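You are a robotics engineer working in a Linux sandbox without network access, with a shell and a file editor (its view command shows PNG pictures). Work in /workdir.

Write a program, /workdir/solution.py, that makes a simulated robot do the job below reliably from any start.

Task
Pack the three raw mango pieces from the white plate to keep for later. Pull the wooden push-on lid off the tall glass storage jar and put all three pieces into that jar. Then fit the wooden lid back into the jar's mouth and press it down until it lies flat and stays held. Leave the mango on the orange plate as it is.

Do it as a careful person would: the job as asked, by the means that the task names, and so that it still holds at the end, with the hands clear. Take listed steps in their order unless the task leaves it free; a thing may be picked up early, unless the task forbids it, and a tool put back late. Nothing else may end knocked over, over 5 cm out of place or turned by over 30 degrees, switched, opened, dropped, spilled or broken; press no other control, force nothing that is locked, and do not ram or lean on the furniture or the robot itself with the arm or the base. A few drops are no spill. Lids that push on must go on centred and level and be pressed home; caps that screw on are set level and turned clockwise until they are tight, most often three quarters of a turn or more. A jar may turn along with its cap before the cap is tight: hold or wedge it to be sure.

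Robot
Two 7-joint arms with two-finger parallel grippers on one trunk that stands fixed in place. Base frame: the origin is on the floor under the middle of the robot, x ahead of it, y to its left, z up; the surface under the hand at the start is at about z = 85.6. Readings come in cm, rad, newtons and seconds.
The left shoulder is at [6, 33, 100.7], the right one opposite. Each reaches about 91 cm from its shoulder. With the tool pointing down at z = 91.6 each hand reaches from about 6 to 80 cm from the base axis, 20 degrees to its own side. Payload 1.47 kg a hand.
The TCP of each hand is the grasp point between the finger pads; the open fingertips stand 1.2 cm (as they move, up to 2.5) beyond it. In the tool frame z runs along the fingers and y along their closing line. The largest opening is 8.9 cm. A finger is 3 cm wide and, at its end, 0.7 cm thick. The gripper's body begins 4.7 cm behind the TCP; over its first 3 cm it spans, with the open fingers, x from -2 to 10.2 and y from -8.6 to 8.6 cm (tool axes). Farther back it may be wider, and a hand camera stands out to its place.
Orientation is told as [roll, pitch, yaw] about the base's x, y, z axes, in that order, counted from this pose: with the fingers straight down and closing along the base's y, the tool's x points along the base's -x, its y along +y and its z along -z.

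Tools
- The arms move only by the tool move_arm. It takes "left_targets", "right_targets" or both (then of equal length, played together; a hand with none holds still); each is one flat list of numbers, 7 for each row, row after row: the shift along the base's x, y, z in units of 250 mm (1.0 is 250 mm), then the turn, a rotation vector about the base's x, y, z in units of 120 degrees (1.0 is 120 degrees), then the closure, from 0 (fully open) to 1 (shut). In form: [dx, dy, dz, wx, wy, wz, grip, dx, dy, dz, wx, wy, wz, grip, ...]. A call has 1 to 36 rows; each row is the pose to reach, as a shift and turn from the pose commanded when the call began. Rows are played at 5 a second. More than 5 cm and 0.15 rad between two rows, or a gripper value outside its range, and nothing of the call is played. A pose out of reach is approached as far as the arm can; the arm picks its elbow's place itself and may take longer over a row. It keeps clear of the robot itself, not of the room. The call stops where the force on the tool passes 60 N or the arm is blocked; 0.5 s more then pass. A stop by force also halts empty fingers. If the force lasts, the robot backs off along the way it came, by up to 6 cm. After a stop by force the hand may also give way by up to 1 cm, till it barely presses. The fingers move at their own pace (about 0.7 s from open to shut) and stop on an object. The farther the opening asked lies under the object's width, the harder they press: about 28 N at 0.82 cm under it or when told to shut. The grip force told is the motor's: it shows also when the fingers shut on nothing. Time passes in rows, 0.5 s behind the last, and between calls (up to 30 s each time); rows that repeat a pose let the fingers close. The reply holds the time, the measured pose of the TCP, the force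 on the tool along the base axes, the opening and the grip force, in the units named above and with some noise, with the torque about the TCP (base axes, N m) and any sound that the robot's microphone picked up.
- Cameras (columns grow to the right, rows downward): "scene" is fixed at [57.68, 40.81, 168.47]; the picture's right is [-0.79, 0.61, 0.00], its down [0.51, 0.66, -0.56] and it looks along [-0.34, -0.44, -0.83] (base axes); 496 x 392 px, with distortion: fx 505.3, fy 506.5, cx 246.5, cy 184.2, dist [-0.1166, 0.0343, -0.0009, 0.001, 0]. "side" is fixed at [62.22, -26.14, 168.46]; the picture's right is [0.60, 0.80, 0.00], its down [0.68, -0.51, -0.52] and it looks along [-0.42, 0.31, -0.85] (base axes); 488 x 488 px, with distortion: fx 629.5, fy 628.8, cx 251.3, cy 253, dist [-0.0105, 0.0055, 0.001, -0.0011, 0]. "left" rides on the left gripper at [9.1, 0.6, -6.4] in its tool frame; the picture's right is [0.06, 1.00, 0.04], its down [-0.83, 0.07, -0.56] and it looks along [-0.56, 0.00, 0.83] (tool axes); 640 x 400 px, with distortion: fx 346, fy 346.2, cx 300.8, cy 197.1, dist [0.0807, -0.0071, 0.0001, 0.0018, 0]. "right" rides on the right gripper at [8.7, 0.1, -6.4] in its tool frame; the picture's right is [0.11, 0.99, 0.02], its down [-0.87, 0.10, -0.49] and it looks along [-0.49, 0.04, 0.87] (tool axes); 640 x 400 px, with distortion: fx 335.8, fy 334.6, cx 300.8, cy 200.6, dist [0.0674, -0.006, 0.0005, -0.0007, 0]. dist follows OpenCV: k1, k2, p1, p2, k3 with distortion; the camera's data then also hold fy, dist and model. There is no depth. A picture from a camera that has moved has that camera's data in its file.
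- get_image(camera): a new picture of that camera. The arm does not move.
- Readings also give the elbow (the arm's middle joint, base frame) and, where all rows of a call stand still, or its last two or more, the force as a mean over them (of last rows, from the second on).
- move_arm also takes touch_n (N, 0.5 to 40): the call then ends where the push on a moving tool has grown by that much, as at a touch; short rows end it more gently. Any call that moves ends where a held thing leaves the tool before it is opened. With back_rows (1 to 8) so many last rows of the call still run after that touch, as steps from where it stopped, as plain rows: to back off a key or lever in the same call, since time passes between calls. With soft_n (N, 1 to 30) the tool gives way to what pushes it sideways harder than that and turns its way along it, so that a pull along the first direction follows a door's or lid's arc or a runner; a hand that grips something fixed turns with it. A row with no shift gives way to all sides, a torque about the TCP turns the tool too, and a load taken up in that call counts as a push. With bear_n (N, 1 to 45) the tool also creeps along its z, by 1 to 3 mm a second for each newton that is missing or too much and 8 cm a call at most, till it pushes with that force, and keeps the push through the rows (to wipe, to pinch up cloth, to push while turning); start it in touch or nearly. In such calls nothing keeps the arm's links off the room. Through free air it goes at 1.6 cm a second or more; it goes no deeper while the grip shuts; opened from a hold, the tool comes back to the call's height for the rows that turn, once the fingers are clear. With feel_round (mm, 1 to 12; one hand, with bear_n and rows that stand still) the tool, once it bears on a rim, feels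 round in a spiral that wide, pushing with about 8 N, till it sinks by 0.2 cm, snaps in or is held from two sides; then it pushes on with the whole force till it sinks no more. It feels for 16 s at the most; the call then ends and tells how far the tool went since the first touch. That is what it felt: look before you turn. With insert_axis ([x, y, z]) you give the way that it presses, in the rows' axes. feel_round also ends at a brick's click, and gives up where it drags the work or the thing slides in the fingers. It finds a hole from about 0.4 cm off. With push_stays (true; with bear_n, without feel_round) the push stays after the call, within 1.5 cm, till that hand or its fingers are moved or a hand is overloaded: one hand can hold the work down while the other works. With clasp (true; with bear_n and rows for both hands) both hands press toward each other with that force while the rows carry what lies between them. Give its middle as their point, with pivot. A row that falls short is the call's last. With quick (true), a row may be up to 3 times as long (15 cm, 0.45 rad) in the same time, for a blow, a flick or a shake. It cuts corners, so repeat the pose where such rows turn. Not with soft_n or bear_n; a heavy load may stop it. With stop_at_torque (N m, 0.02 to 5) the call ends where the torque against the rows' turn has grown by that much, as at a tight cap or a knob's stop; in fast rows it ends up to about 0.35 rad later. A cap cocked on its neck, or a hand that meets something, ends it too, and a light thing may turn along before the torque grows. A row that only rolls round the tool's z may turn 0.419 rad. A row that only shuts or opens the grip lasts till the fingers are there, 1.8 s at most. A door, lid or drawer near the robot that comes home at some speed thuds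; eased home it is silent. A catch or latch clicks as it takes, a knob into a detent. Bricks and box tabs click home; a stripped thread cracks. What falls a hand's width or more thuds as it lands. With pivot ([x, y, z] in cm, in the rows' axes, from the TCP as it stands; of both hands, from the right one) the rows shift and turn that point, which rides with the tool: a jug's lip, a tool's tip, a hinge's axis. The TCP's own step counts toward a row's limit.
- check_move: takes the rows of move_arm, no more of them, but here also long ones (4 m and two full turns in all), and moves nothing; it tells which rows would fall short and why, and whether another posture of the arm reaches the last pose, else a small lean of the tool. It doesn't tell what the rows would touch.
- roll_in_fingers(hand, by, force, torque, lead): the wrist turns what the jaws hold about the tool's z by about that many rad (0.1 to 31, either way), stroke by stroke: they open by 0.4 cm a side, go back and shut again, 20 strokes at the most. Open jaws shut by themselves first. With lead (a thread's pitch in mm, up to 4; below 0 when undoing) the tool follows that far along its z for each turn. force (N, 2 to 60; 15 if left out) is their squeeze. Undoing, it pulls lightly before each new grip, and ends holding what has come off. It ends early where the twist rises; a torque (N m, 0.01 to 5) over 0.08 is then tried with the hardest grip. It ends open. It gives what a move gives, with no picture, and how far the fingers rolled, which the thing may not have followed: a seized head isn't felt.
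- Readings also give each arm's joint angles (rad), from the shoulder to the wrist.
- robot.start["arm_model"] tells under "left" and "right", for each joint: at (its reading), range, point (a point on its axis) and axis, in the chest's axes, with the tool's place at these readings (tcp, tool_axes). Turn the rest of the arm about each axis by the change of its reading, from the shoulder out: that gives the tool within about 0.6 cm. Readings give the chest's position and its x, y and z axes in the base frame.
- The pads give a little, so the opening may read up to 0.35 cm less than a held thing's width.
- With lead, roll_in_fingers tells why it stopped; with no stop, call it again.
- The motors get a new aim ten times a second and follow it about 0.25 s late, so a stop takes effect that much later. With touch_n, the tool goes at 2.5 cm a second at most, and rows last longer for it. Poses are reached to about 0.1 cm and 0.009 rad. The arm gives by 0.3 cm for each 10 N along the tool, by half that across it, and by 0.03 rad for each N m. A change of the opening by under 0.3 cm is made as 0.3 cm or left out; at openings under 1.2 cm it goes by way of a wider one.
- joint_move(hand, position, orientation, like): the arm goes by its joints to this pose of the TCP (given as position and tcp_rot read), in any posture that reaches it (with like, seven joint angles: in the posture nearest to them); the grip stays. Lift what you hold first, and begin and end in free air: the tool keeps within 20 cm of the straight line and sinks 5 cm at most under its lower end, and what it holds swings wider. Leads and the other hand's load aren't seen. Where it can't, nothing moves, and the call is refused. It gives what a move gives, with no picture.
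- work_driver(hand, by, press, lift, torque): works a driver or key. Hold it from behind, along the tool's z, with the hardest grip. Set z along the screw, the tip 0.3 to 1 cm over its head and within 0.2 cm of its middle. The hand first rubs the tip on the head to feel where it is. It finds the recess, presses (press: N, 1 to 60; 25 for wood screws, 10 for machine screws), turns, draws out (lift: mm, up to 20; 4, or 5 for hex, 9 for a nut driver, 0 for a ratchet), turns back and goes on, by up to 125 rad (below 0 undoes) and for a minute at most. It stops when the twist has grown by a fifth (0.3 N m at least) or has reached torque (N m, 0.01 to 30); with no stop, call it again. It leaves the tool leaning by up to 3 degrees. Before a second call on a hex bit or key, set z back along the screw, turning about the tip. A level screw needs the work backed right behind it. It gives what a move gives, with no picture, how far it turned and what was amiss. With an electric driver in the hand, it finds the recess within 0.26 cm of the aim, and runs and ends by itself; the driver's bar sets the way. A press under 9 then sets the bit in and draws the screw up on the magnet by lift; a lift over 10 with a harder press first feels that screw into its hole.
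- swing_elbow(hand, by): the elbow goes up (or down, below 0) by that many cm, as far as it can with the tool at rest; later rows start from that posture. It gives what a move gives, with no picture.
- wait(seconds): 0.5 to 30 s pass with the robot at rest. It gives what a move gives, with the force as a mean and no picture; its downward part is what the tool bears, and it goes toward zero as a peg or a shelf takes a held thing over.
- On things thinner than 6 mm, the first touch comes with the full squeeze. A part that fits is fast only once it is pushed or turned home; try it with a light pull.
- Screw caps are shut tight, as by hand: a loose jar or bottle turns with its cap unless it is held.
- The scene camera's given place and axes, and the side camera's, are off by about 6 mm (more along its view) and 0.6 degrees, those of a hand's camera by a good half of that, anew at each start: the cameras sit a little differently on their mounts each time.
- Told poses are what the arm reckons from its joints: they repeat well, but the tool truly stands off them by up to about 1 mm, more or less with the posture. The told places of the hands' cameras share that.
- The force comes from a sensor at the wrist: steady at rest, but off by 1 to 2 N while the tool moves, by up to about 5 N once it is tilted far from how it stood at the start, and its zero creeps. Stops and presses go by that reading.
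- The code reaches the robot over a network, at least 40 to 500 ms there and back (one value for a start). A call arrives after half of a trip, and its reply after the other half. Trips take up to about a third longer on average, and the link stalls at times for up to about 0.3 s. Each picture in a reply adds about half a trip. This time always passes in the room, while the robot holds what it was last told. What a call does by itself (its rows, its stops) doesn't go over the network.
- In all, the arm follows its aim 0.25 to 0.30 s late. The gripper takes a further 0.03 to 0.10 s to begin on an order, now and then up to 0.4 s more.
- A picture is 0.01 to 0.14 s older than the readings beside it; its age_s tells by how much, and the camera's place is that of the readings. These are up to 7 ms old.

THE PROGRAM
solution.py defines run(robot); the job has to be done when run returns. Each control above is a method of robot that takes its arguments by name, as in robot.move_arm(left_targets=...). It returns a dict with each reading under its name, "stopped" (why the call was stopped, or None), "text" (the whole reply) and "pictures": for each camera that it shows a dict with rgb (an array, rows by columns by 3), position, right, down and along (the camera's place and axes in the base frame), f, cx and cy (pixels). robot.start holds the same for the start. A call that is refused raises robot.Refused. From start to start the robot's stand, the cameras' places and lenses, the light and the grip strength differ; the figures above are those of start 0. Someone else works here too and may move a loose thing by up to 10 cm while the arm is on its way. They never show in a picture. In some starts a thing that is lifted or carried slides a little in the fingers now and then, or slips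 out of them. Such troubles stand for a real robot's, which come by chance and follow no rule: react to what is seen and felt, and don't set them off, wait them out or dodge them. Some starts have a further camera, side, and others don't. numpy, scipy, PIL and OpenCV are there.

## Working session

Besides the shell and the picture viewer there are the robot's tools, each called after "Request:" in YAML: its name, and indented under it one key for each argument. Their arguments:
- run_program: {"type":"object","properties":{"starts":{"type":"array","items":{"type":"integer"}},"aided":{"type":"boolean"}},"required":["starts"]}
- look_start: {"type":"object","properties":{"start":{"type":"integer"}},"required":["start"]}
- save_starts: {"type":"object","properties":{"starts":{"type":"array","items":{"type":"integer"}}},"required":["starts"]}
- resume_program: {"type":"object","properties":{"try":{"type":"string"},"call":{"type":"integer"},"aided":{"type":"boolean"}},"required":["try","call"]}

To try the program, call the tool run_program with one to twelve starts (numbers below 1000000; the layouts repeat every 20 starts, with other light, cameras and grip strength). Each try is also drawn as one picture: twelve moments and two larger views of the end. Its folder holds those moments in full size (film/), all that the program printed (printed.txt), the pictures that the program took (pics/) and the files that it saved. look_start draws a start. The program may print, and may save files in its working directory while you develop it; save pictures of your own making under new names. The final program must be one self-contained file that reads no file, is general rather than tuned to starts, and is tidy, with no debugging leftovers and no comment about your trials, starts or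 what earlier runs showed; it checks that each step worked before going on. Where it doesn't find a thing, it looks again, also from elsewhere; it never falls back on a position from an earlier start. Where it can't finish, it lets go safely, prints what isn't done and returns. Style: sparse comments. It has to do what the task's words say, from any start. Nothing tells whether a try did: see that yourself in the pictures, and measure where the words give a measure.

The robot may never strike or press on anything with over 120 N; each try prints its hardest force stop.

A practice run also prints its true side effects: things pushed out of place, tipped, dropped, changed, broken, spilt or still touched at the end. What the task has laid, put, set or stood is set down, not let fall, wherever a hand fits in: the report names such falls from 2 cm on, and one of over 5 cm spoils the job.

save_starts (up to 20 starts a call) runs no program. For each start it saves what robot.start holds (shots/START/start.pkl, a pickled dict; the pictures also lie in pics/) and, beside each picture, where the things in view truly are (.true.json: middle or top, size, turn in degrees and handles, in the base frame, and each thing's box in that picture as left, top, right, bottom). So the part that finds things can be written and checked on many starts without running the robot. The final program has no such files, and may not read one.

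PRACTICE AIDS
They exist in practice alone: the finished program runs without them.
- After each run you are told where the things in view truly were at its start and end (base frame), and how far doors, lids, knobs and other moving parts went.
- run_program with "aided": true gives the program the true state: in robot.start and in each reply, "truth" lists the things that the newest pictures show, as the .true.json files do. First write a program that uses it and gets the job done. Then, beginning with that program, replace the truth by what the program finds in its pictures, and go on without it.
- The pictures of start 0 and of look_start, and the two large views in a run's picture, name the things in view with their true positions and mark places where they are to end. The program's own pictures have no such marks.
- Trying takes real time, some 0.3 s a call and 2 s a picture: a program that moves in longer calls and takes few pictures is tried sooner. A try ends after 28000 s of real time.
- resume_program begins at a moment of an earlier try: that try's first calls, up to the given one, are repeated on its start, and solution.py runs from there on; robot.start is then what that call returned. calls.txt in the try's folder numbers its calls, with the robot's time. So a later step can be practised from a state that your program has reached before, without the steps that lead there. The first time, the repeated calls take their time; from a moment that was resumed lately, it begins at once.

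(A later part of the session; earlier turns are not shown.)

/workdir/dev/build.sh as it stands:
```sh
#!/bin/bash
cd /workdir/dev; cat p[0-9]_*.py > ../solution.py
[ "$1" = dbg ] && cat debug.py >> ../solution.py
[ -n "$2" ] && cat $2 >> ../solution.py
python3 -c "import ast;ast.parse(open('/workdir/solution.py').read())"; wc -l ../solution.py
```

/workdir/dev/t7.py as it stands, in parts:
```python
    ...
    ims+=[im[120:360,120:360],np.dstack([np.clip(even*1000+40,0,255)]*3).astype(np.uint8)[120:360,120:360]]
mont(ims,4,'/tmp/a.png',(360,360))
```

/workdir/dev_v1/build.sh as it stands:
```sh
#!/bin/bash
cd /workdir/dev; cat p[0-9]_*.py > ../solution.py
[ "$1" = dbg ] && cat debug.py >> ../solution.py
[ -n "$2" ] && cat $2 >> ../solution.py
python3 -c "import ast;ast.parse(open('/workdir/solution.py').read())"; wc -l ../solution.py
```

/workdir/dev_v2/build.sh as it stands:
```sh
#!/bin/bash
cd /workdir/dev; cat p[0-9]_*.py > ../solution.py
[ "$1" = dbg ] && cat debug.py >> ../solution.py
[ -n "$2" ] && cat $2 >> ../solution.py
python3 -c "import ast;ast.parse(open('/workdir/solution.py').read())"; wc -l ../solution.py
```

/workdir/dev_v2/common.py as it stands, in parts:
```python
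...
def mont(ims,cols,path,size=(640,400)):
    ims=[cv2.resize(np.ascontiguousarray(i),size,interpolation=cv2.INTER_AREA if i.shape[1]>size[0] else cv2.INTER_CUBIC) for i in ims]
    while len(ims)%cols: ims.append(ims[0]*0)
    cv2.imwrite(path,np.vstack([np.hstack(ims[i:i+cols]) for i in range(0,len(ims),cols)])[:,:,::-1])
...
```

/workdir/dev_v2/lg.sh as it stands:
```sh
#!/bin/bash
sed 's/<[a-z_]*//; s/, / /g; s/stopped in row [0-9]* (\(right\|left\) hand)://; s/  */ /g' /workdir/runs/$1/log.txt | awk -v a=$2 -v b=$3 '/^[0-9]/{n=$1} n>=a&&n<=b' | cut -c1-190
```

Request:
resume_program:
  try: "032_start101"
  call: 130
  aided: true

```text
start 101: the program ran to its end; ended at 332 s after 47 calls; force stops 0; side effects: none; picture: runs/042_start101/film.png
truly, at the start (base frame, cm): glass storage jar middle [58.2, 4.7, 91.1], turned -93.0 degrees; raw mango piece middle [55.2, -17.2, 86.7], turned -77.0 degrees; raw mango piece middle [59.7, -23.4, 86.6], turned -77.0 degrees; raw mango piece middle [52.6, -23.9, 86.6], turned -77.0 degrees; lid middle [58.2, 4.7, 97.1], turned -93.0 degrees; side plate middle [56.1, -21.1, 86.4], turned -77.0 degrees
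truly, at the end (base frame, cm): glass storage jar middle [58.1, 4.7, 91.1], turned -92.0 degrees; raw mango piece middle [60.3, 3.3, 86.6], turned -74.0 degrees; raw mango piece middle [55.5, 5.7, 86.3], turned -143.0 degrees; raw mango piece middle [58.9, 3.7, 86.5], turned -125.0 degrees; lid middle [58.1, 4.7, 97.1], turned -98.0 degrees; side plate middle [56.1, -21.1, 86.4], turned -77.0 degrees; raw mango piece middle [73.2, 16.1, 87.2], turned 92.0 degrees; raw mango piece middle [72.3, 17.1, 86.5], turned 112.0 degrees; raw mango piece middle [72.4, 15.1, 86.5], turned -73.0 degrees; pickle jar lid middle [77.8, -22.8, 95.0], turned -141.0 degrees; raw mango piece middle [72.6, 19.1, 86.4], turned 62.0 degrees; raw mango piece middle [74.4, 14.1, 87.2], turned 108.0 degrees; raw mango piece middle [73.5, 15.5, 86.3], turned -69.0 degrees; raw mango piece middle [73.8, 12.5, 86.4], turned -123.0 degrees; raw mango piece middle [73.6, 16.9, 86.4], turned 177.0 degrees; raw mango piece middle [74.4, 17.7, 87.0], turned -18.0 degrees
truly, parts that move: kitchen scale tare button slides from 0 (shut) to 2 (open) mm: -0 at the start, -0 to -0 on the way, -0 at the end
The mango is packed and the lid is home.
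```

```bash
cd /workdir/runs; for d in 041* 042*; do echo == $d; cut -c1-175 $d/log.txt | sed 's/<[a-z_]*//; s/  */ /g'; done
```

```text
== 041_start201
 TRUE glass storage jar [58.3, 4.8, 91.1] top 96.8 yaw -91.0 tilt 0
 TRUE raw mango piece [58.8, 4.4, 86.6] top 87.3 yaw -75.0 tilt 0
 TRUE raw mango piece [56.8, 4.3, 86.4] top 87.1 yaw -62.0 tilt 91
 TRUE raw mango piece [55.0, 5.2, 86.5] top 87.2 yaw -70.0 tilt 90
 TRUE lid [58.4, 4.7, 97.6] top 99.7 yaw -95.0 tilt 7
1 226.4 _do R [58.32, 4.71, 102.83] [ 0 0 115] F [0.7, 0.2, -0.2] w 8.87 0.0 g8.90 e 120.2 
2 228.3 _do R [58.24, -20.22, 110.81] [ 0 0 115] F [0.3, 0.5, -0.5] w 8.87 0.0 g8.90 e 128.0 
3 pic right _do
 -> calibrate ([ 0.81 -0.12 0.09 0. 0. 0.08] 0.29)
4 229.7 _do R [54.35, -23.27, 110.82] [ 0 0 115] F [0.4, 0.1, -0.1] w 8.87 0.0 g8.90 e 129.59 
5 pic right _do
 -> calibrate ([ 1.3 -1.22 -1.62 -0. -0. 0. ] 0.36)
6 231.7 _do R [50.46, -26.3, 110.86] [ 0 0 115] F [0.7, 0.1, -0.1] w 8.87 0.1 g8.90 e 130.38 
7 pic right _do
 -> calibrate ([ 0.04 -0.38 0.68 0. -0. -0. ] 0.39)
8 234.2 over_lid R [58.33, 4.81, 103.89] [ 0 0 115] F [1.0, 0.1, 0.4] w 8.87 0.0 g8.90 e 119.4 
9 235.3 over_lid R [58.34, 4.8, 102.98] [ 0 0 115] F [0.9, 0.0, -0.1] w 8.87 0.0 g8.90 e 119.81 
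10 pic right hover_over_lid
 -> track_lid None
11 238.3 view_of R [60.51, -27.46, 111.71] [ 0 0 115] F [0.5, 0.5, -0.3] w 8.87 0.1 g8.90 e 127.29 
12 pic right view_of
13 241.0 view_of R [62.05, -6.98, 111.63] [ -6 -1 115] F [0.7, 0.0, -0.3] w 8.87 0.0 g8.90 e 123.9 
14 pic right view_of
15 243.5 view_of R [58.29, 2.6, 115.96] [-10 7 159] F [1.2, 0.2, -0.8] w 8.87 0.1 g8.90 e 123.7 
16 pic right view_of
17 246.8 view_of R [56.89, 0.89, 115.45] [-3 -5 70] F [1.1, 0.0, -0.2] w 8.87 0.0 g8.90 e 122.61 
18 pic right view_of
 -> search_lid ([58.28 4.9 99.08] 4.24 [ 3.89 -6.97 0. ] 0.97)
19 249.6 over_lid R [57.94, 5.34, 103.62] [ 0 8 115] F [0.4, 0.1, -0.3] w 8.87 0.0 g8.90 e 118.51 
20 251.2 over_lid R [57.96, 5.35, 103.53] [ 0 8 115] F [0.8, 0.1, -0.5] w 8.87 0.1 g8.90 e 118.51 
21 pic right hover_over_lid
 -> track_lid ([58.22 4.79 99.02] 4.24 [ 4.49 -5.81 0. ] 0.99)
 -> hover_over_lid True
stands out inf
22 252.2 over_lid R [57.85, 5.2, 103.44] [ -1 7 115] F [0.7, 0.3, -0.6] w 8.87 0.1 g8.90 e 119.89 
23 pic right hover_over_lid
 -> track_lid ([58.22 4.76 98.99] 4.24 [ 4.48 -5.67 0. ] 0.98)
 -> hover_over_lid True
24 254.3 over_lid R [58.07, 4.97, 100.94] [ -2 7 115] F [1.0, -0.1, 0.0] w 8.87 0.0 g8.90 e 120.7 
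25 256.6 over_lid R [58.22, 4.68, 98.66] [ -1 7 115] F [0.5, 0.4, -0.3] w 8.87 0.2 g8.90 e 121.0 
26 258.3 grip_lid R [58.24, 4.7, 98.71] [ -2 7 115] F [0.3, 0.2, -0.3] w 8.44 27.9 g0.00 e 120.98 
27 260.6 carry_lid_over R [58.23, 4.69, 102.18] [ -2 7 115] F [0.8, 0.2, -0.8] w 8.44 28.2 g0.00 e 120.48 
28 261.5 carry_lid_over R [58.23, 4.75, 101.7] [ 0 0 115] F [0.9, 0.0, -0.6] w 8.44 28.2 g0.00 e 120.42 
 -> carry_lid_over True
29 pic right lid_in_hand
 TRUE lid [58.2, 4.8, 100.6] top 102.0 yaw -95.0 tilt 1
 -> lid_in_hand [-0.04 0. 0.44]
30 263.6 set_lid_in_mouth R [58.31, 4.78, 99.47] [ 0 0 115] F [0.1, 0.5, -0.4] w 8.44 27.7 g0.00 e 120.71 
31 266.7 set_lid_in_mouth R [58.38, 4.75, 98.39] [ 0 0 115] F [0.1, -0.2, 1.1] w 8.44 28.3 g0.00 e 120.9 stopped in row 13 (right hand): TOUCH
32 268.2 set_lid_in_mouth R [58.3, 4.71, 98.39] [ 0 0 115] F [0.9, 0.2, 0.1] w 8.87 0.0 g8.90 e 121.01 
 -> set_lid_in_mouth True
33 270.8 over_lid R [58.26, 4.76, 102.9] [ 0 0 115] F [0.5, 0.2, -0.2] w 8.87 0.1 g8.90 e 119.81 
34 pic right hover_over_lid
 TRUE lid [58.3, 4.8, 97.3] top 98.5 yaw -96.0 tilt 0
 -> track_lid ([58.31 4.83 98.68] 4.24 [0. 0. 0.] 0.94)
 -> hover_over_lid True
35 272.4 press_lid R [58.26, 4.76, 102.93] [ 0 0 115] F [0.5, 0.2, -0.4] w 2.99 0.1 g3.00 e 119.81 
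36 273.9 press_lid R [58.25, 4.77, 101.49] [ 0 0 115] F [0.6, 0.4, -0.3] w 2.99 0.1 g3.00 e 120.3 
37 276.3 press_lid R [58.24, 4.8, 101.03] [ 0 0 115] F [-0.2, -0.4, 5.1] w 2.99 0.3 g3.00 e 120.49 
38 279.6 press_lid R [58.23, 4.8, 101.02] [ 0 0 115] F [-2.4, 0.0, 17.6] w 2.64 4.6 g3.00 e 120.82 
39 282.2 press_lid R [58.19, 4.79, 100.88] [ -1 0 115] F [-6.0, -3.4, 27.1] w 2.73 4.3 g3.00 e 120.91 heard: snap
40 284.8 press_lid R [58.2, 4.78, 100.88] [ -1 0 115] F [-6.8, -4.5, 34.6] w 2.75 4.3 g3.00 e 120.9 
41 286.4 press_lid R [58.21, 4.76, 101.94] [ 0 0 115] F [0.3, -0.2, -0.3] w 2.99 0.1 g3.00 e 120.3 stopped in row 5 (right hand): the held thing left the tool
42 288.1 press_lid R [58.26, 4.77, 105.44] [ 0 0 115] F [0.3, 0.2, -0.1] w 2.99 0.1 g3.00 e 118.49 
43 289.7 over_lid R [58.38, 4.77, 103.06] [ 0 0 115] F [0.8, 0.3, -0.2] w 8.87 0.0 g8.90 e 120.01 
44 pic right hover_over_lid
 -> track_lid ([58.24 4.82 98.54] 4.24 [0. 0. 0.] 0.91)
 -> hover_over_lid True
 -> press_lid True
45 292.4 withdraw_right R [54.21, -10.62, 105.95] [ 0 0 115] F [1.0, -0.3, -0.6] w 8.87 0.0 g8.90 e 128.6 
46 293.6 release_jar L [58.07, 5.23, 93.0] [-174 90 -59] F [-1.0, 1.1, -1.0] w 8.87 0.0 g8.90 e 124.39 j [2.628, -0.508, -2.407, 2.22, 1.984, 1.031, -2.831] 
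47 295.6 release_jar L [54.07, 13.84, 92.95] [-161 90 -46] F [-1.1, 0.7, -0.5] w 8.87 0.1 g8.90 e 126.71 j [2.417, -0.361, -2.449, 2.403, 1.824, 1.216, -2.777
48 297.0 withdraw_left L [54.06, 13.8, 107.43] [ 12 90 127] F [-0.9, 1.1, -1.0] w 8.87 0.0 g8.90 e 130.29 j [2.379, 0.133, -2.433, 2.419, 1.894, 1.351, -2.337] 
The mango is packed and the lid is home.
== 042_start101
 TRUE glass storage jar [58.2, 4.7, 91.1] top 96.8 yaw -92.0 tilt 0
 TRUE raw mango piece [60.3, 3.3, 86.6] top 87.3 yaw -75.0 tilt 0
 TRUE raw mango piece [55.6, 5.8, 86.3] top 87.1 yaw -144.0 tilt 166
 TRUE raw mango piece [58.9, 3.7, 86.5] top 87.1 yaw -125.0 tilt 0
 TRUE lid [58.3, 4.6, 97.7] top 99.7 yaw -99.0 tilt 8
1 254.2 _do R [58.32, 4.42, 102.8] [ 0 0 115] F [0.1, 0.1, 0.1] w 8.88 0.1 g8.90 e 120.71 
2 256.3 _do R [58.26, -20.51, 110.82] [ 0 0 115] F [0.3, 0.4, 0.0] w 8.88 0.0 g8.90 e 127.99 
3 pic right _do
 -> calibrate ([ 0.02 0.37 -0.35 -0. -0. -0. ] 0.62)
4 258.3 _do R [54.31, -23.62, 110.86] [ 0 0 115] F [-0.3, 0.2, 0.4] w 8.88 0.0 g8.90 e 129.59 
5 pic right _do
 -> calibrate ([ 1.4 -0.19 -1.82 -0. -0.05 -0. ] 0.37)
6 260.1 _do R [50.3, -26.65, 110.83] [ 0 0 115] F [0.0, 0.6, 0.1] w 8.88 0.1 g8.90 e 130.4 
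7 pic right _do
 -> calibrate ([ 0.56 0.29 -1.37 0. 0. 0.03] 0.37)
8 263.9 over_lid R [58.26, 4.59, 103.67] [ 0 0 115] F [-0.1, 0.2, 0.1] w 8.88 0.0 g8.90 e 119.81 
9 265.4 over_lid R [58.23, 4.55, 102.96] [ 0 0 115] F [-0.1, 0.2, 0.5] w 8.88 0.0 g8.90 e 120.1 
10 pic right hover_over_lid
 -> track_lid None
11 269.5 view_of R [58.36, -27.95, 110.17] [ 0 0 115] F [-0.2, 0.1, 0.3] w 8.88 0.1 g8.90 e 128.48 
12 pic right view_of
13 272.7 view_of R [61.09, -6.85, 110.09] [ -3 0 115] F [-0.1, 0.2, 0.2] w 8.88 0.1 g8.90 e 123.8 
14 pic right view_of
15 276.3 view_of R [58.26, 2.06, 114.03] [ -7 5 160] F [0.1, 0.3, 0.2] w 8.88 0.0 g8.90 e 123.1 
16 pic right view_of
17 280.1 view_of R [55.65, 1.86, 113.9] [-3 -5 70] F [0.2, 0.6, 0.5] w 8.88 0.1 g8.90 e 124.29 
18 pic right view_of
 -> search_lid ([58.15 4.74 99.13] 4.24 [ 5.65 -6.92 0. ] 0.90)
19 282.9 over_lid R [57.77, 5.27, 103.62] [ -2 9 115] F [0.0, 0.7, 0.7] w 8.88 0.0 g8.90 e 120.02 
20 283.9 over_lid R [57.77, 5.24, 103.58] [ -2 9 115] F [0.1, 0.4, 0.4] w 8.88 0.0 g8.90 e 120.02 
21 pic right hover_over_lid
 -> track_lid ([58.05 4.78 98.94] 4.24 [ 5.98 -5.76 0. ] 1.00)
 -> hover_over_lid True
stands out inf
22 285.4 over_lid R [57.63, 5.21, 103.38] [ -2 8 115] F [-0.2, 0.3, 0.3] w 8.88 0.0 g8.90 e 120.81 
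23 pic right hover_over_lid
 -> track_lid ([58.08 4.76 98.89] 4.24 [ 5.73 -5.41 0. ] 1.00)
 -> hover_over_lid True
24 288.0 over_lid R [57.97, 4.94, 100.79] [ -3 8 115] F [-0.1, 0.4, 0.2] w 8.88 0.2 g8.90 e 121.4 
25 290.4 over_lid R [58.15, 4.72, 98.66] [ -3 8 115] F [0.0, 0.3, 0.4] w 8.88 0.0 g8.90 e 121.61 
26 292.6 grip_lid R [58.17, 4.72, 98.66] [ -3 7 115] F [0.2, 0.2, 2.6] w 8.32 21.1 g0.00 e 121.49 
27 295.0 carry_lid_over R [58.13, 4.75, 102.08] [ -3 7 115] F [-0.1, 0.2, -0.1] w 8.32 20.7 g0.00 e 121.19 
28 296.8 carry_lid_over R [58.19, 4.64, 101.61] [ 0 0 115] F [-0.1, 0.2, 0.1] w 8.32 20.5 g0.00 e 120.4 
 -> carry_lid_over True
29 pic right lid_in_hand
 TRUE lid [58.2, 4.6, 100.6] top 102.0 yaw -99.0 tilt 1
 -> lid_in_hand [-0.02 0.03 0.47]
30 299.4 set_lid_in_mouth R [58.2, 4.63, 99.39] [ 0 0 115] F [0.1, 0.5, 0.0] w 8.32 20.7 g0.00 e 120.79 
31 302.8 set_lid_in_mouth R [58.19, 4.69, 98.3] [ 0 0 115] F [-0.4, 0.9, 0.9] w 8.32 21.1 g0.00 e 120.97 stopped in row 13 (right hand): TOUCH
32 304.3 set_lid_in_mouth R [58.2, 4.67, 98.24] [ 1 0 115] F [0.0, 0.6, 0.4] w 8.88 0.0 g8.90 e 120.81 
 -> set_lid_in_mouth True
33 307.2 over_lid R [58.23, 4.52, 102.9] [ 1 0 115] F [-0.1, 0.5, 0.3] w 8.88 0.0 g8.90 e 120.01 
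34 pic right hover_over_lid
 TRUE lid [58.2, 4.6, 97.3] top 98.5 yaw -98.0 tilt 0
 -> track_lid ([58.15 4.78 98.5 ] 4.24 [0. 0. 0.] 0.93)
 -> hover_over_lid True
35 309.1 press_lid R [58.22, 4.52, 102.9] [ 1 0 115] F [-0.2, 0.6, 0.2] w 3.04 0.1 g3.00 e 120.01 
36 310.9 press_lid R [58.24, 4.5, 101.31] [ 1 0 115] F [-0.1, 0.2, 0.5] w 3.04 0.1 g3.00 e 120.51 
37 313.3 press_lid R [58.28, 4.52, 101.05] [ 0 0 115] F [-0.3, 0.2, 4.6] w 3.04 0.5 g3.00 e 120.7 
38 316.2 press_lid R [58.23, 4.56, 100.9] [ 0 0 115] F [-1.9, -0.7, 17.7] w 3.12 1.8 g3.00 e 120.89 heard: snap
39 319.1 press_lid R [58.23, 4.58, 100.89] [ 0 0 115] F [-3.7, -1.9, 25.3] w 3.2 3.4 g3.00 e 120.89 
40 320.6 press_lid R [58.23, 4.54, 102.22] [ 0 0 115] F [-0.4, 0.4, 0.5] w 3.04 0.1 g3.00 e 120.3 stopped in row 5 (right hand): the held thing left the tool
41 322.2 press_lid R [58.23, 4.57, 105.26] [ 0 0 115] F [-0.2, 0.4, 0.1] w 3.04 0.0 g3.00 e 119.3 
42 324.1 over_lid R [58.17, 4.64, 102.96] [ 0 0 115] F [-0.4, 0.5, 0.8] w 8.88 0.1 g8.90 e 120.29 
43 pic right hover_over_lid
 -> track_lid ([58.1 4.79 98.41] 4.24 [0. 0. 0.] 0.95)
 -> hover_over_lid True
 -> press_lid True
44 326.4 withdraw_right R [54.08, -10.88, 105.97] [ 0 0 115] F [-0.2, 0.6, 0.5] w 8.88 0.2 g8.90 e 128.7 
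45 327.8 release_jar L [57.94, 5.02, 92.92] [ 142 90 -103] F [0.6, -1.9, -0.3] w 8.88 0.0 g8.90 e 125.69 j [0.543, 0.407, -0.384, 2.262, 2.187, 1.398, -2.649] 
46 330.1 release_jar L [53.86, 13.6, 92.88] [ 132 90 -113] F [0.7, -1.9, 0.1] w 8.88 0.0 g8.90 e 127.2 j [0.422, 0.307, -0.483, 2.431, 1.986, 1.527, -2.686] 
47 331.8 withdraw_left L [53.88, 13.66, 107.47] [ 52 90 167] F [0.6, -2.1, -0.2] w 8.88 0.1 g8.90 e 130.29 j [0.456, -0.115, -0.463, 2.416, 1.836, 1.225, -2.368] 
The mango is packed and the lid is home.
```

```bash
cd /workdir/dev; ./build.sh; rm -f ../solution_clean_038.txt; grep -h "calibrate (" ../runs/03[2-9]*/log.txt | awk '{print $NF}' | tr -d ')' | sort | head -8 | xargs; grep -c -i "truth\|pickle as\|_spy" ../solution.py; rm -rf ../dev_v3; cp -r ../dev ../dev_v3
```

```text
1156 ../solution.py
0.87 0.89 0.92 0.92 0.93 0.93 0.93 0.94
0
```

Request:
run_program:
  starts: [310,311,312,313,314,315,316,317,318,319,321,341]

```text
start 310: the program ran to its end; ended at 260 s after 146 calls; force stops 0; side effects: none; picture: runs/043_start310/film.png
truly, at the start (base frame, cm): glass storage jar middle [38.5, 2.6, 92.4], turned -89.0 degrees; raw mango piece middle [36.5, -15.1, 88.1], turned -106.0 degrees; raw mango piece middle [37.5, -22.7, 87.9], turned -106.0 degrees; raw mango piece middle [31.0, -19.8, 87.9], turned -106.0 degrees; lid middle [38.5, 2.6, 98.5], turned -89.0 degrees; pickle jar lid middle [57.1, -24.2, 96.3], turned -36.0 degrees; side plate middle [35.4, -18.9, 87.7], turned -106.0 degrees; raw mango piece middle [53.7, 14.5, 88.6], turned 89.0 degrees; raw mango piece middle [52.8, 13.5, 87.8], turned -76.0 degrees; raw mango piece middle [54.8, 12.4, 88.6], turned 105.0 degrees; raw mango piece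 middle [54.1, 10.9, 87.8], turned -126.0 degrees; raw mango piece middle [52.8, 15.5, 87.8], turned 108.0 degrees; raw mango piece middle [55.4, 10.4, 88.4], turned -157.0 degrees; raw mango piece middle [53.9, 13.9, 87.6], turned -72.0 degrees; raw mango piece middle [54.1, 15.3, 87.7], turned 174.0 degrees; raw mango piece middle [53.2, 17.6, 87.7], turned 59.0 degrees
truly, at the end (base frame, cm): glass storage jar middle [38.5, 2.7, 92.4], turned -88.0 degrees; raw mango piece middle [38.6, -0.2, 87.9], turned -30.0 degrees; raw mango piece middle [38.1, 5.9, 88.3], turned -22.0 degrees; raw mango piece middle [39.4, 2.2, 87.8], turned -103.0 degrees; lid middle [38.5, 2.7, 98.5], turned -90.0 degrees; side plate middle [35.4, -18.9, 87.7], turned -106.0 degrees; raw mango piece middle [53.7, 14.5, 88.6], turned 89.0 degrees; raw mango piece middle [52.8, 13.5, 87.8], turned -76.0 degrees; raw mango piece middle [52.8, 15.5, 87.8], turned 108.0 degrees; raw mango piece middle [54.8, 12.4, 88.6], turned 105.0 degrees; raw mango piece middle [53.2, 17.6, 87.7], turned 59.0 degrees; raw mango piece middle [53.9, 13.9, 87.6], turned -72.0 degrees; raw mango piece middle [54.1, 10.9, 87.8], turned -126.0 degrees; raw mango piece middle [54.1, 15.3, 87.7], turned 174.0 degrees; raw mango piece middle [55.0, 16.0, 88.4], turned -21.0 degrees; raw mango piece middle [55.4, 10.4, 88.4], turned -157.0 degrees
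The mango is packed and the lid is home.

start 311: the program ran to its end; ended at 354 s after 209 calls; force stops 0; side effects: none; picture: runs/043_start311/film.png
truly, at the start (base frame, cm): glass storage jar middle [35.0, 11.7, 91.2], turned -69.0 degrees; raw mango piece middle [33.7, -8.8, 86.8], turned -76.0 degrees; raw mango piece middle [38.3, -15.0, 86.7], turned -76.0 degrees; raw mango piece middle [31.3, -15.6, 86.7], turned -76.0 degrees; lid middle [35.0, 11.7, 97.2], turned -69.0 degrees; raw mango piece middle [50.3, 22.5, 87.3], turned 92.0 degrees; raw mango piece middle [49.3, 23.5, 86.6], turned 112.0 degrees; raw mango piece middle [49.5, 21.5, 86.6], turned -73.0 degrees; raw mango piece middle [51.5, 20.5, 87.3], turned 108.0 degrees; raw mango piece middle [49.7, 25.5, 86.5], turned 62.0 degrees; raw mango piece middle [51.5, 24.1, 87.1], turned -18.0 degrees; raw mango piece middle [50.6, 21.9, 86.4], turned -69.0 degrees; raw mango piece middle [50.7, 23.3, 86.5], turned 177.0 degrees; raw mango piece middle [50.9, 18.9, 86.5], turned -123.0 degrees; raw mango piece middle [52.3, 18.5, 87.2], turned -153.0 degrees; raw mango piece middle [52.9, 24.5, 87.6], turned -110.0 degrees
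truly, at the end (base frame, cm): glass storage jar middle [34.9, 11.9, 91.2], turned -69.0 degrees; raw mango piece middle [36.5, 12.1, 86.5], turned -83.0 degrees; raw mango piece middle [33.6, 11.1, 86.6], turned -109.0 degrees; raw mango piece middle [32.4, 9.7, 86.6], turned -40.0 degrees; lid middle [34.9, 11.9, 97.2], turned -69.0 degrees; side plate middle [34.7, -12.7, 86.5], turned -76.0 degrees; raw mango piece middle [50.3, 22.5, 87.3], turned 92.0 degrees; raw mango piece middle [49.3, 23.5, 86.6], turned 112.0 degrees; raw mango piece middle [49.5, 21.5, 86.6], turned -73.0 degrees; raw mango piece middle [49.7, 25.5, 86.5], turned 62.0 degrees; raw mango piece middle [51.5, 20.5, 87.3], turned 108.0 degrees; raw mango piece middle [50.6, 21.9, 86.4], turned -69.0 degrees; raw mango piece middle [50.7, 23.3, 86.5], turned 177.0 degrees; raw mango piece middle [51.5, 24.1, 87.1], turned -18.0 degrees; raw mango piece middle [50.9, 18.9, 86.5], turned -123.0 degrees; raw mango piece middle [51.0, 25.3, 86.5], turned 124.0 degrees
The mango is packed and the lid is home.

start 312: the program ran to its end; ended at 246 s after 147 calls; force stops 0; side effects: none; picture: runs/043_start312/film.png
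truly, at the start (base frame, cm): glass storage jar middle [40.1, 8.8, 90.7], turned -96.0 degrees; raw mango piece middle [38.1, -13.1, 86.3], turned -79.0 degrees; raw mango piece middle [42.4, -19.5, 86.2], turned -79.0 degrees; raw mango piece middle [35.3, -19.8, 86.2], turned -79.0 degrees; lid middle [40.1, 8.8, 96.7], turned -96.0 degrees; side plate middle [38.9, -17.1, 86.0], turned -79.0 degrees; raw mango piece middle [55.8, 20.3, 86.8], turned 93.0 degrees; raw mango piece middle [55.0, 19.2, 86.0], turned -72.0 degrees; raw mango piece middle [57.0, 18.2, 86.8], turned 109.0 degrees; raw mango piece middle [54.8, 21.2, 86.1], turned 112.0 degrees; pickle jar lid middle [62.3, -19.6, 94.5], turned -98.0 degrees; raw mango piece middle [56.4, 16.7, 86.0], turned -123.0 degrees; raw mango piece middle [57.8, 16.3, 86.6], turned -153.0 degrees; raw mango piece middle [56.0, 19.7, 85.9], turned -69.0 degrees; raw mango piece middle [55.1, 23.3, 86.0], turned 63.0 degrees; raw mango piece middle [56.1, 21.1, 86.0], turned 178.0 degrees
truly, at the end (base frame, cm): glass storage jar middle [40.0, 8.9, 90.7], turned -97.0 degrees; raw mango piece middle [40.8, 8.3, 86.2], turned -58.0 degrees; raw mango piece middle [37.2, 9.3, 85.9], turned -59.0 degrees; raw mango piece middle [39.1, 8.7, 86.2], turned -12.0 degrees; lid middle [40.0, 8.9, 96.7], turned -93.0 degrees; side plate middle [38.9, -17.0, 86.0], turned -79.0 degrees; raw mango piece middle [55.8, 20.3, 86.8], turned 93.0 degrees; raw mango piece middle [54.8, 21.2, 86.1], turned 112.0 degrees; raw mango piece middle [55.0, 19.2, 86.0], turned -72.0 degrees; raw mango piece middle [55.1, 23.3, 86.0], turned 63.0 degrees; raw mango piece middle [57.0, 18.2, 86.8], turned 109.0 degrees; raw mango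 piece middle [56.0, 19.7, 85.9], turned -69.0 degrees; raw mango piece middle [56.1, 21.1, 86.0], turned 178.0 degrees; raw mango piece middle [56.4, 16.7, 86.0], turned -123.0 degrees; raw mango piece middle [56.9, 21.9, 86.6], turned -17.0 degrees; raw mango piece middle [56.5, 23.0, 86.0], turned 125.0 degrees
The mango is packed and the lid is home.

start 313: the program ran to its end; ended at 241 s after 141 calls; force stops 0; side effects: none; picture: runs/043_start313/film.png
truly, at the start (base frame, cm): glass storage jar middle [35.2, -3.4, 92.6], turned -81.0 degrees; raw mango piece middle [32.5, -21.9, 88.2], turned -111.0 degrees; raw mango piece middle [32.8, -29.6, 88.0], turned -111.0 degrees; raw mango piece middle [26.6, -26.2, 88.0], turned -111.0 degrees; lid middle [35.2, -3.4, 98.6], turned -81.0 degrees; side plate middle [31.1, -25.7, 87.9], turned -111.0 degrees; pickle jar lid middle [52.7, -32.2, 96.4], turned -100.0 degrees; raw mango piece middle [51.6, 7.2, 88.7], turned 85.0 degrees; raw mango piece middle [52.5, 5.0, 88.7], turned 101.0 degrees; raw mango piece middle [50.7, 6.2, 87.9], turned -80.0 degrees; raw mango piece middle [50.8, 8.2, 88.0], turned 104.0 degrees; raw mango piece middle [53.0, 2.9, 88.5], turned -161.0 degrees; raw mango piece middle [53.0, 8.6, 88.5], turned -25.0 degrees; raw mango piece middle [51.8, 3.5, 87.9], turned -131.0 degrees; raw mango piece middle [51.8, 6.5, 87.8], turned -76.0 degrees; raw mango piece middle [54.4, 8.8, 88.9], turned -117.0 degrees
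truly, at the end (base frame, cm): glass storage jar middle [35.3, -3.4, 92.6], turned -82.0 degrees; raw mango piece middle [36.4, -6.3, 88.1], turned -143.0 degrees; raw mango piece middle [34.1, -0.9, 87.9], turned -58.0 degrees; raw mango piece middle [36.7, -4.4, 87.9], turned -114.0 degrees; lid middle [35.3, -3.4, 98.6], turned -75.0 degrees; side plate middle [31.1, -25.7, 87.9], turned -111.0 degrees; raw mango piece middle [51.6, 7.2, 88.7], turned 85.0 degrees; raw mango piece middle [50.7, 6.2, 87.9], turned -80.0 degrees; raw mango piece middle [50.8, 8.2, 88.0], turned 104.0 degrees; raw mango piece middle [52.5, 5.0, 88.7], turned 101.0 degrees; raw mango piece middle [51.4, 10.2, 87.8], turned 55.0 degrees; raw mango piece middle [51.8, 6.5, 87.8], turned -76.0 degrees; raw mango piece middle [51.8, 3.5, 87.9], turned -131.0 degrees; raw mango piece middle [52.1, 7.9, 87.8], turned 170.0 degrees; raw mango piece middle [53.0, 8.6, 88.5], turned -25.0 degrees; raw mango piece middle [53.0, 2.9, 88.5], turned -161.0 degrees
The mango is packed and the lid is home.

start 314: the program ran to its end; ended at 238 s after 143 calls; force stops 0; side effects: none; picture: runs/043_start314/film.png
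truly, at the start (base frame, cm): glass storage jar middle [39.3, -1.8, 91.3], turned -76.0 degrees; raw mango piece middle [35.8, -20.6, 86.9], turned -97.0 degrees; raw mango piece middle [38.0, -28.0, 86.7], turned -97.0 degrees; raw mango piece middle [31.1, -26.2, 86.8], turned -97.0 degrees; lid middle [39.3, -1.8, 97.3], turned -76.0 degrees; raw mango piece middle [55.0, 8.3, 87.4], turned 86.0 degrees; raw mango piece middle [54.2, 9.3, 86.7], turned 105.0 degrees; raw mango piece middle [54.1, 7.4, 86.6], turned -79.0 degrees; raw mango piece middle [56.0, 6.1, 87.4], turned 102.0 degrees; raw mango piece middle [54.7, 11.4, 86.5], turned 56.0 degrees; raw mango piece middle [56.4, 9.8, 87.2], turned -24.0 degrees; raw mango piece middle [55.2, 7.7, 86.5], turned -76.0 degrees; raw mango piece middle [55.5, 9.1, 86.5], turned 171.0 degrees; raw mango piece middle [55.2, 4.7, 86.6], turned -130.0 degrees; raw mango piece middle [56.5, 4.1, 87.2], turned -160.0 degrees; raw mango piece middle [57.8, 10.0, 87.6], turned -116.0 degrees
truly, at the end (base frame, cm): glass storage jar middle [39.2, -1.6, 91.3], turned -77.0 degrees; raw mango piece middle [40.9, -2.4, 86.5], turned -82.0 degrees; raw mango piece middle [39.4, -2.2, 86.6], turned -102.0 degrees; raw mango piece middle [38.2, -4.3, 86.8], turned 121.0 degrees; lid middle [39.2, -1.6, 97.3], turned -76.0 degrees; side plate middle [35.4, -24.6, 86.6], turned -96.0 degrees; raw mango piece middle [55.0, 8.3, 87.4], turned 86.0 degrees; raw mango piece middle [54.2, 9.3, 86.7], turned 105.0 degrees; raw mango piece middle [54.1, 7.4, 86.6], turned -79.0 degrees; raw mango piece middle [56.0, 6.1, 87.4], turned 102.0 degrees; raw mango piece middle [54.7, 11.4, 86.5], turned 56.0 degrees; raw mango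 piece middle [55.2, 7.7, 86.5], turned -76.0 degrees; raw mango piece middle [55.2, 4.7, 86.6], turned -130.0 degrees; raw mango piece middle [55.5, 9.1, 86.5], turned 171.0 degrees; raw mango piece middle [56.4, 9.8, 87.2], turned -24.0 degrees; raw mango piece middle [56.5, 4.1, 87.2], turned -160.0 degrees
The mango is packed and the lid is home.

start 315: the program ran to its end; ended at 305 s after 148 calls; force stops 0; side effects: none; picture: runs/043_start315/film.png
truly, at the start (base frame, cm): glass storage jar middle [69.9, 6.4, 92.3], turned -79.0 degrees; raw mango piece middle [66.8, -12.3, 88.0], turned -79.0 degrees; raw mango piece middle [71.1, -18.7, 87.8], turned -79.0 degrees; raw mango piece middle [64.0, -19.0, 87.8], turned -79.0 degrees; lid middle [69.9, 6.4, 98.3], turned -79.0 degrees
truly, at the end (base frame, cm): glass storage jar middle [69.9, 6.3, 92.3], turned -79.0 degrees; raw mango piece middle [69.9, 6.5, 87.8], turned -66.0 degrees; raw mango piece middle [67.0, 6.6, 87.6], turned 84.0 degrees; raw mango piece middle [68.0, 5.3, 87.7], turned -80.0 degrees; lid middle [69.9, 6.3, 98.3], turned -78.0 degrees; side plate middle [67.6, -16.3, 87.6], turned -79.0 degrees; raw mango piece middle [85.3, 17.2, 88.5], turned 90.0 degrees; raw mango piece middle [84.4, 18.2, 87.7], turned 109.0 degrees; raw mango piece middle [84.4, 16.2, 87.7], turned -76.0 degrees; raw mango piece middle [84.8, 20.2, 87.6], turned 59.0 degrees; raw mango piece middle [86.4, 15.1, 88.4], turned 106.0 degrees; raw mango piece middle [85.5, 16.6, 87.5], turned -72.0 degrees; raw mango piece middle [85.8, 13.6, 87.7], turned -126.0 degrees; raw mango piece middle [85.7, 18.0, 87.6], turned 174.0 degrees; raw mango piece middle [86.6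, 18.7, 88.3], turned -21.0 degrees; raw mango piece middle [87.1, 13.1, 88.3], turned -156.0 degrees
truly, parts that move: kitchen scale tare button slides from 0 (shut) to 2 (open) mm: -0 at the start, -0 to -0 on the way, -0 at the end
The mango is packed and the lid is home.

start 316: the program ran to its end; ended at 305 s after 140 calls; force stops 0; side effects: none; picture: runs/043_start316/film.png
truly, at the start (base frame, cm): glass storage jar middle [53.1, 8.5, 92.0], turned -98.0 degrees; raw mango piece middle [49.4, -11.6, 87.6], turned -84.0 degrees; raw mango piece middle [53.1, -18.3, 87.5], turned -84.0 degrees; raw mango piece middle [46.0, -18.0, 87.5], turned -84.0 degrees; lid middle [53.1, 8.5, 98.0], turned -98.0 degrees
truly, at the end (base frame, cm): glass storage jar middle [53.0, 8.6, 92.0], turned -97.0 degrees; raw mango piece middle [53.7, 7.2, 87.5], turned -111.0 degrees; raw mango piece middle [51.3, 10.8, 87.4], turned -49.0 degrees; raw mango piece middle [53.0, 9.2, 87.4], turned 8.0 degrees; lid middle [53.0, 8.6, 98.0], turned -99.0 degrees; side plate middle [49.8, -15.6, 87.3], turned -84.0 degrees; raw mango piece middle [68.5, 17.5, 87.4], turned -79.0 degrees; raw mango piece middle [68.5, 19.5, 87.4], turned 106.0 degrees; raw mango piece middle [69.4, 18.5, 88.1], turned 86.0 degrees; pickle jar lid middle [71.6, -21.3, 95.9], turned -88.0 degrees; raw mango piece middle [69.1, 21.5, 87.3], turned 56.0 degrees; raw mango piece middle [70.4, 16.3, 88.1], turned 103.0 degrees; raw mango piece middle [69.6, 17.8, 87.2], turned -75.0 degrees; raw mango piece middle [69.7, 14.8, 87.3], turned -129.0 degrees; raw mango piece middle [69.8, 19.2, 87.3], turned 171.0 degrees; raw mango piece middle [70.7, 19.9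, 87.9], turned -24.0 degrees
The mango is packed and the lid is home.

start 317: the program ran to its end; ended at 279 s after 145 calls; force stops 0; side effects: none; picture: runs/043_start317/film.png
truly, at the start (base frame, cm): glass storage jar middle [37.0, 5.5, 91.9], turned -78.0 degrees; raw mango piece middle [35.6, -12.3, 87.5], turned -70.0 degrees; raw mango piece middle [40.8, -17.9, 87.4], turned -70.0 degrees; raw mango piece middle [33.9, -19.3, 87.4], turned -70.0 degrees; lid middle [37.0, 5.5, 97.9], turned -78.0 degrees; raw mango piece middle [51.2, 19.2, 88.0], turned 94.0 degrees; raw mango piece middle [52.5, 17.2, 88.0], turned 111.0 degrees; raw mango piece middle [50.4, 18.1, 87.2], turned -71.0 degrees; raw mango piece middle [50.2, 20.1, 87.3], turned 114.0 degrees; raw mango piece middle [53.3, 15.2, 87.8], turned -151.0 degrees; raw mango piece middle [52.0, 15.6, 87.2], turned -121.0 degrees; raw mango piece middle [51.5, 18.6, 87.1], turned -67.0 degrees; raw mango piece middle [52.3, 20.8, 87.8], turned -16.0 degrees; raw mango piece middle [51.5, 20.0, 87.1], turned 179.0 degrees; raw mango piece middle [50.4, 22.2, 87.1], turned 64.0 degrees; raw mango piece middle [53.8, 19.4, 88.0], turned 6.0 degrees
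truly, at the end (base frame, cm): glass storage jar middle [36.9, 5.5, 91.9], turned -80.0 degrees; raw mango piece middle [37.5, 5.0, 87.4], turned -70.0 degrees; raw mango piece middle [34.3, 6.4, 87.2], turned 13.0 degrees; raw mango piece middle [35.3, 5.1, 87.3], turned 155.0 degrees; lid middle [36.9, 5.5, 97.9], turned -72.0 degrees; side plate middle [37.0, -16.1, 87.2], turned -70.0 degrees; raw mango piece middle [51.2, 19.2, 88.0], turned 94.0 degrees; raw mango piece middle [50.4, 18.1, 87.2], turned -71.0 degrees; raw mango piece middle [50.2, 20.1, 87.3], turned 114.0 degrees; raw mango piece middle [52.5, 17.2, 88.0], turned 111.0 degrees; raw mango piece middle [52.0, 15.6, 87.2], turned -121.0 degrees; raw mango piece middle [50.4, 22.2, 87.1], turned 64.0 degrees; raw mango piece middle [51.5, 18.6, 87.1], turned -67.0 degrees; raw mango piece middle [51.5, 20.0, 87.1], turned 179.0 degrees; raw mango piece middle [52.3, 20.8, 87.8], turned -16.0 degrees; raw mango piece middle [53.3, 15.2, 87.8], turned -151.0 degrees
The mango is packed and the lid is home.

start 318: the program ran to its end; ended at 279 s after 139 calls; force stops 0; side effects: none; picture: runs/043_start318/film.png
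truly, at the start (base frame, cm): glass storage jar middle [39.5, 4.8, 91.4], turned -89.0 degrees; raw mango piece middle [39.4, -15.4, 87.0], turned -96.0 degrees; raw mango piece middle [41.5, -22.8, 86.9], turned -96.0 degrees; raw mango piece middle [34.7, -20.9, 86.9], turned -96.0 degrees; lid middle [39.5, 4.8, 97.4], turned -89.0 degrees; side plate middle [38.9, -19.4, 86.7], turned -96.0 degrees; pickle jar lid middle [61.0, -22.4, 95.2], turned -117.0 degrees; raw mango piece middle [55.6, 17.6, 87.5], turned 92.0 degrees; raw mango piece middle [54.8, 16.5, 86.7], turned -73.0 degrees; raw mango piece middle [56.8, 15.5, 87.5], turned 108.0 degrees; raw mango piece middle [54.7, 18.5, 86.8], turned 111.0 degrees; raw mango piece middle [56.2, 14.0, 86.7], turned -124.0 degrees; raw mango piece middle [57.6, 13.5, 87.3], turned -154.0 degrees; raw mango piece middle [55.0, 20.6, 86.7], turned 62.0 degrees; raw mango piece middle [55.9, 16.9, 86.6], turned -69.0 degrees; raw mango piece middle [56.8, 19.1, 87.3], turned -18.0 degrees
truly, at the end (base frame, cm): glass storage jar middle [39.5, 4.8, 91.4], turned -88.0 degrees; raw mango piece middle [39.9, 3.6, 86.9], turned -50.0 degrees; raw mango piece middle [39.4, 5.6, 86.7], turned -66.0 degrees; raw mango piece middle [37.5, 6.7, 86.5], turned 152.0 degrees; lid middle [39.5, 4.8, 97.4], turned -90.0 degrees; side plate middle [38.9, -19.4, 86.7], turned -96.0 degrees; raw mango piece middle [55.6, 17.6, 87.5], turned 92.0 degrees; raw mango piece middle [54.8, 16.5, 86.7], turned -73.0 degrees; raw mango piece middle [54.7, 18.5, 86.8], turned 111.0 degrees; raw mango piece middle [56.8, 15.5, 87.5], turned 108.0 degrees; raw mango piece middle [55.0, 20.6, 86.7], turned 62.0 degrees; raw mango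 piece middle [55.9, 16.9, 86.6], turned -69.0 degrees; raw mango piece middle [56.2, 14.0, 86.7], turned -124.0 degrees; raw mango piece middle [56.0, 18.4, 86.7], turned 177.0 degrees; raw mango piece middle [56.8, 19.1, 87.3], turned -18.0 degrees; raw mango piece middle [57.6, 13.5, 87.3], turned -154.0 degrees
truly, parts that move: top right unit drawer slides from 0 (shut) to 655 (open) mm: -0 at the start, -0 to -0 on the way, -0 at the end
The mango is packed and the lid is home.

start 319: the program ran to its end; ended at 259 s after 140 calls; force stops 0; side effects: none; picture: runs/043_start319/film.png
truly, at the start (base frame, cm): glass storage jar middle [40.4, 7.5, 92.5], turned -73.0 degrees; raw mango piece middle [38.4, -9.5, 88.1], turned -97.0 degrees; raw mango piece middle [40.5, -16.9, 87.9], turned -97.0 degrees; raw mango piece middle [33.7, -15.0, 88.0], turned -97.0 degrees; lid middle [40.4, 7.5, 98.5], turned -73.0 degrees; pickle jar lid middle [59.2, -19.3, 96.3], turned -99.0 degrees; side plate middle [37.9, -13.5, 87.8], turned -97.0 degrees; raw mango piece middle [55.4, 20.2, 88.6], turned 92.0 degrees; raw mango piece middle [54.5, 19.2, 87.8], turned -73.0 degrees; raw mango piece middle [56.5, 18.1, 88.6], turned 108.0 degrees; raw mango piece middle [54.4, 21.1, 87.9], turned 111.0 degrees; raw mango piece middle [56.0, 16.6, 87.8], turned -123.0 degrees; raw mango piece middle [57.3, 16.2, 88.4], turned -154.0 degrees; raw mango piece middle [55.6, 19.6, 87.7], turned -69.0 degrees; raw mango piece middle [55.7, 21.0, 87.7], turned 177.0 degrees; raw mango piece middle [54.7, 23.2, 87.7], turned 62.0 degrees
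truly, at the end (base frame, cm): glass storage jar middle [40.3, 7.6, 92.5], turned -74.0 degrees; raw mango piece middle [41.8, 6.7, 88.0], turned -112.0 degrees; raw mango piece middle [37.1, 8.1, 87.8], turned -102.0 degrees; raw mango piece middle [40.7, 9.0, 87.6], turned 26.0 degrees; lid middle [40.3, 7.6, 98.5], turned -74.0 degrees; side plate middle [37.9, -13.5, 87.8], turned -97.0 degrees; raw mango piece middle [55.4, 20.2, 88.6], turned 92.0 degrees; raw mango piece middle [54.5, 19.2, 87.8], turned -73.0 degrees; raw mango piece middle [54.4, 21.1, 87.9], turned 111.0 degrees; raw mango piece middle [56.5, 18.1, 88.6], turned 108.0 degrees; raw mango piece middle [54.7, 23.2, 87.7], turned 62.0 degrees; raw mango piece middle [55.6, 19.6, 87.7], turned -69.0 degrees; raw mango piece middle [56.0, 16.6, 87.8], turned -123.0 degrees; raw mango piece middle [55.7, 21.0, 87.7], turned 177.0 degrees; raw mango piece middle [56.5, 21.8, 88.4], turned -18.0 degrees; raw mango piece middle [57.3, 16.2, 88.4], turned -154.0 degrees
The mango is packed and the lid is home.

start 321: the program ran to its end; ended at 236 s after 141 calls; force stops 0; side effects: none; picture: runs/043_start321/film.png
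truly, at the start (base frame, cm): glass storage jar middle [58.2, 4.7, 91.1], turned -93.0 degrees; raw mango piece middle [55.2, -17.2, 86.7], turned -77.0 degrees; raw mango piece middle [59.7, -23.4, 86.6], turned -77.0 degrees; raw mango piece middle [52.6, -23.9, 86.6], turned -77.0 degrees; lid middle [58.2, 4.7, 97.1], turned -93.0 degrees; side plate middle [56.1, -21.1, 86.4], turned -77.0 degrees
truly, at the end (base frame, cm): glass storage jar middle [58.1, 4.7, 91.1], turned -93.0 degrees; raw mango piece middle [58.7, 3.0, 86.6], turned -77.0 degrees; raw mango piece middle [57.0, 7.4, 86.5], turned -72.0 degrees; raw mango piece middle [58.3, 6.3, 86.3], turned 29.0 degrees; lid middle [58.1, 4.7, 97.1], turned -94.0 degrees; side plate middle [56.1, -21.1, 86.4], turned -77.0 degrees; raw mango piece middle [73.2, 16.1, 87.2], turned 92.0 degrees; raw mango piece middle [72.3, 17.1, 86.5], turned 112.0 degrees; raw mango piece middle [72.4, 15.1, 86.5], turned -73.0 degrees; pickle jar lid middle [77.8, -22.8, 95.0], turned -141.0 degrees; raw mango piece middle [72.6, 19.1, 86.4], turned 62.0 degrees; raw mango piece middle [74.4, 14.1, 87.2], turned 108.0 degrees; raw mango piece middle [73.5, 15.5, 86.3], turned -69.0 degrees; raw mango piece middle [73.8, 12.5, 86.4], turned -123.0 degrees; raw mango piece middle [73.6, 16.9, 86.4], turned 177.0 degrees; raw mango piece middle [74.4, 17.7, 87.0], turned -18.0 degrees
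The mango is packed and the lid is home.

start 341: the program ran to its end; ended at 260 s after 145 calls; force stops 0; side effects: none; picture: runs/043_start341/film.png
truly, at the start (base frame, cm): glass storage jar middle [58.2, 4.7, 91.1], turned -93.0 degrees; raw mango piece middle [55.2, -17.2, 86.7], turned -77.0 degrees; raw mango piece middle [59.7, -23.4, 86.6], turned -77.0 degrees; raw mango piece middle [52.6, -23.9, 86.6], turned -77.0 degrees; lid middle [58.2, 4.7, 97.1], turned -93.0 degrees; side plate middle [56.1, -21.1, 86.4], turned -77.0 degrees
truly, at the end (base frame, cm): glass storage jar middle [58.2, 4.6, 91.1], turned -92.0 degrees; raw mango piece middle [60.0, 4.9, 86.6], turned -74.0 degrees; raw mango piece middle [55.6, 3.7, 86.5], turned 9.0 degrees; raw mango piece middle [57.3, 4.7, 86.5], turned -51.0 degrees; lid middle [58.2, 4.6, 97.1], turned -92.0 degrees; side plate middle [56.1, -21.1, 86.4], turned -77.0 degrees; raw mango piece middle [73.2, 16.1, 87.2], turned 92.0 degrees; raw mango piece middle [72.3, 17.1, 86.5], turned 112.0 degrees; raw mango piece middle [72.4, 15.1, 86.5], turned -73.0 degrees; pickle jar lid middle [77.8, -22.8, 95.0], turned -141.0 degrees; raw mango piece middle [72.6, 19.1, 86.4], turned 62.0 degrees; raw mango piece middle [74.4, 14.1, 87.2], turned 108.0 degrees; raw mango piece middle [73.5, 15.5, 86.3], turned -69.0 degrees; raw mango piece middle [73.8, 12.5, 86.4], turned -123.0 degrees; raw mango piece middle [73.6, 16.9, 86.4], turned 177.0 degrees; raw mango piece middle [74.4, 17.7, 87.0], turned -18.0 degrees
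The mango is packed and the lid is home.
```

```bash
cd /workdir/runs/043_start311; grep get_image calls.txt | awk '{printf "%s@%s ",$1,$2}'; echo; ls pics/*.png | xargs -n1 basename | xargs; cd ../../dev; python3 - <<'EOF'
from common import *
fs=sorted(glob.glob('../runs/043_start311/pics/*_right.png'))[7:]
ims=[]
for f in fs:
    im=cv2.imread(f)[:,:,::-1].copy(); cv2.putText(im,os.path.basename(f)[:3],(10,40),0,1.2,(255,0,0),3); ims.append(im)
mont(ims,5,'/tmp/a.png',(384,240))
EOF
```

```text
6@17.3 10@26.2 11@26.4 13@29.2 17@36.4 19@38.5 22@44.5 26@50.1 34@65.3 36@67.1 39@73.9 65@116.0 67@117.5 70@123.1 90@158.0 92@159.6 95@165.3 116@201.0 119@207.9 126@220.9 131@229.8 140@245.0 142@246.1 148@254.9 153@264.4 162@279.5 164@280.7 170@289.4 175@298.4 183@312.3 185@313.4 191@322.6 196@331.4 205@347.4 
000_left.png 000_right.png 000_scene.png 000_side.png 008_right.png 013_left.png 014_right.png 017_right.png 022_right.png 024_right.png 028_right.png 033_right.png 043_right.png 046_right.png 050_right.png 083_right.png 085_right.png 089_right.png 113_right.png 115_right.png 119_right.png 143_right.png 147_right.png 155_right.png 160_right.png 170_right.png 173_right.png 179_right.png 185_right.png 195_right.png 197_right.png 203_right.png 209_right.png 218_right.png 220_right.png 227_right.png 232_right.png 242_right.png
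```

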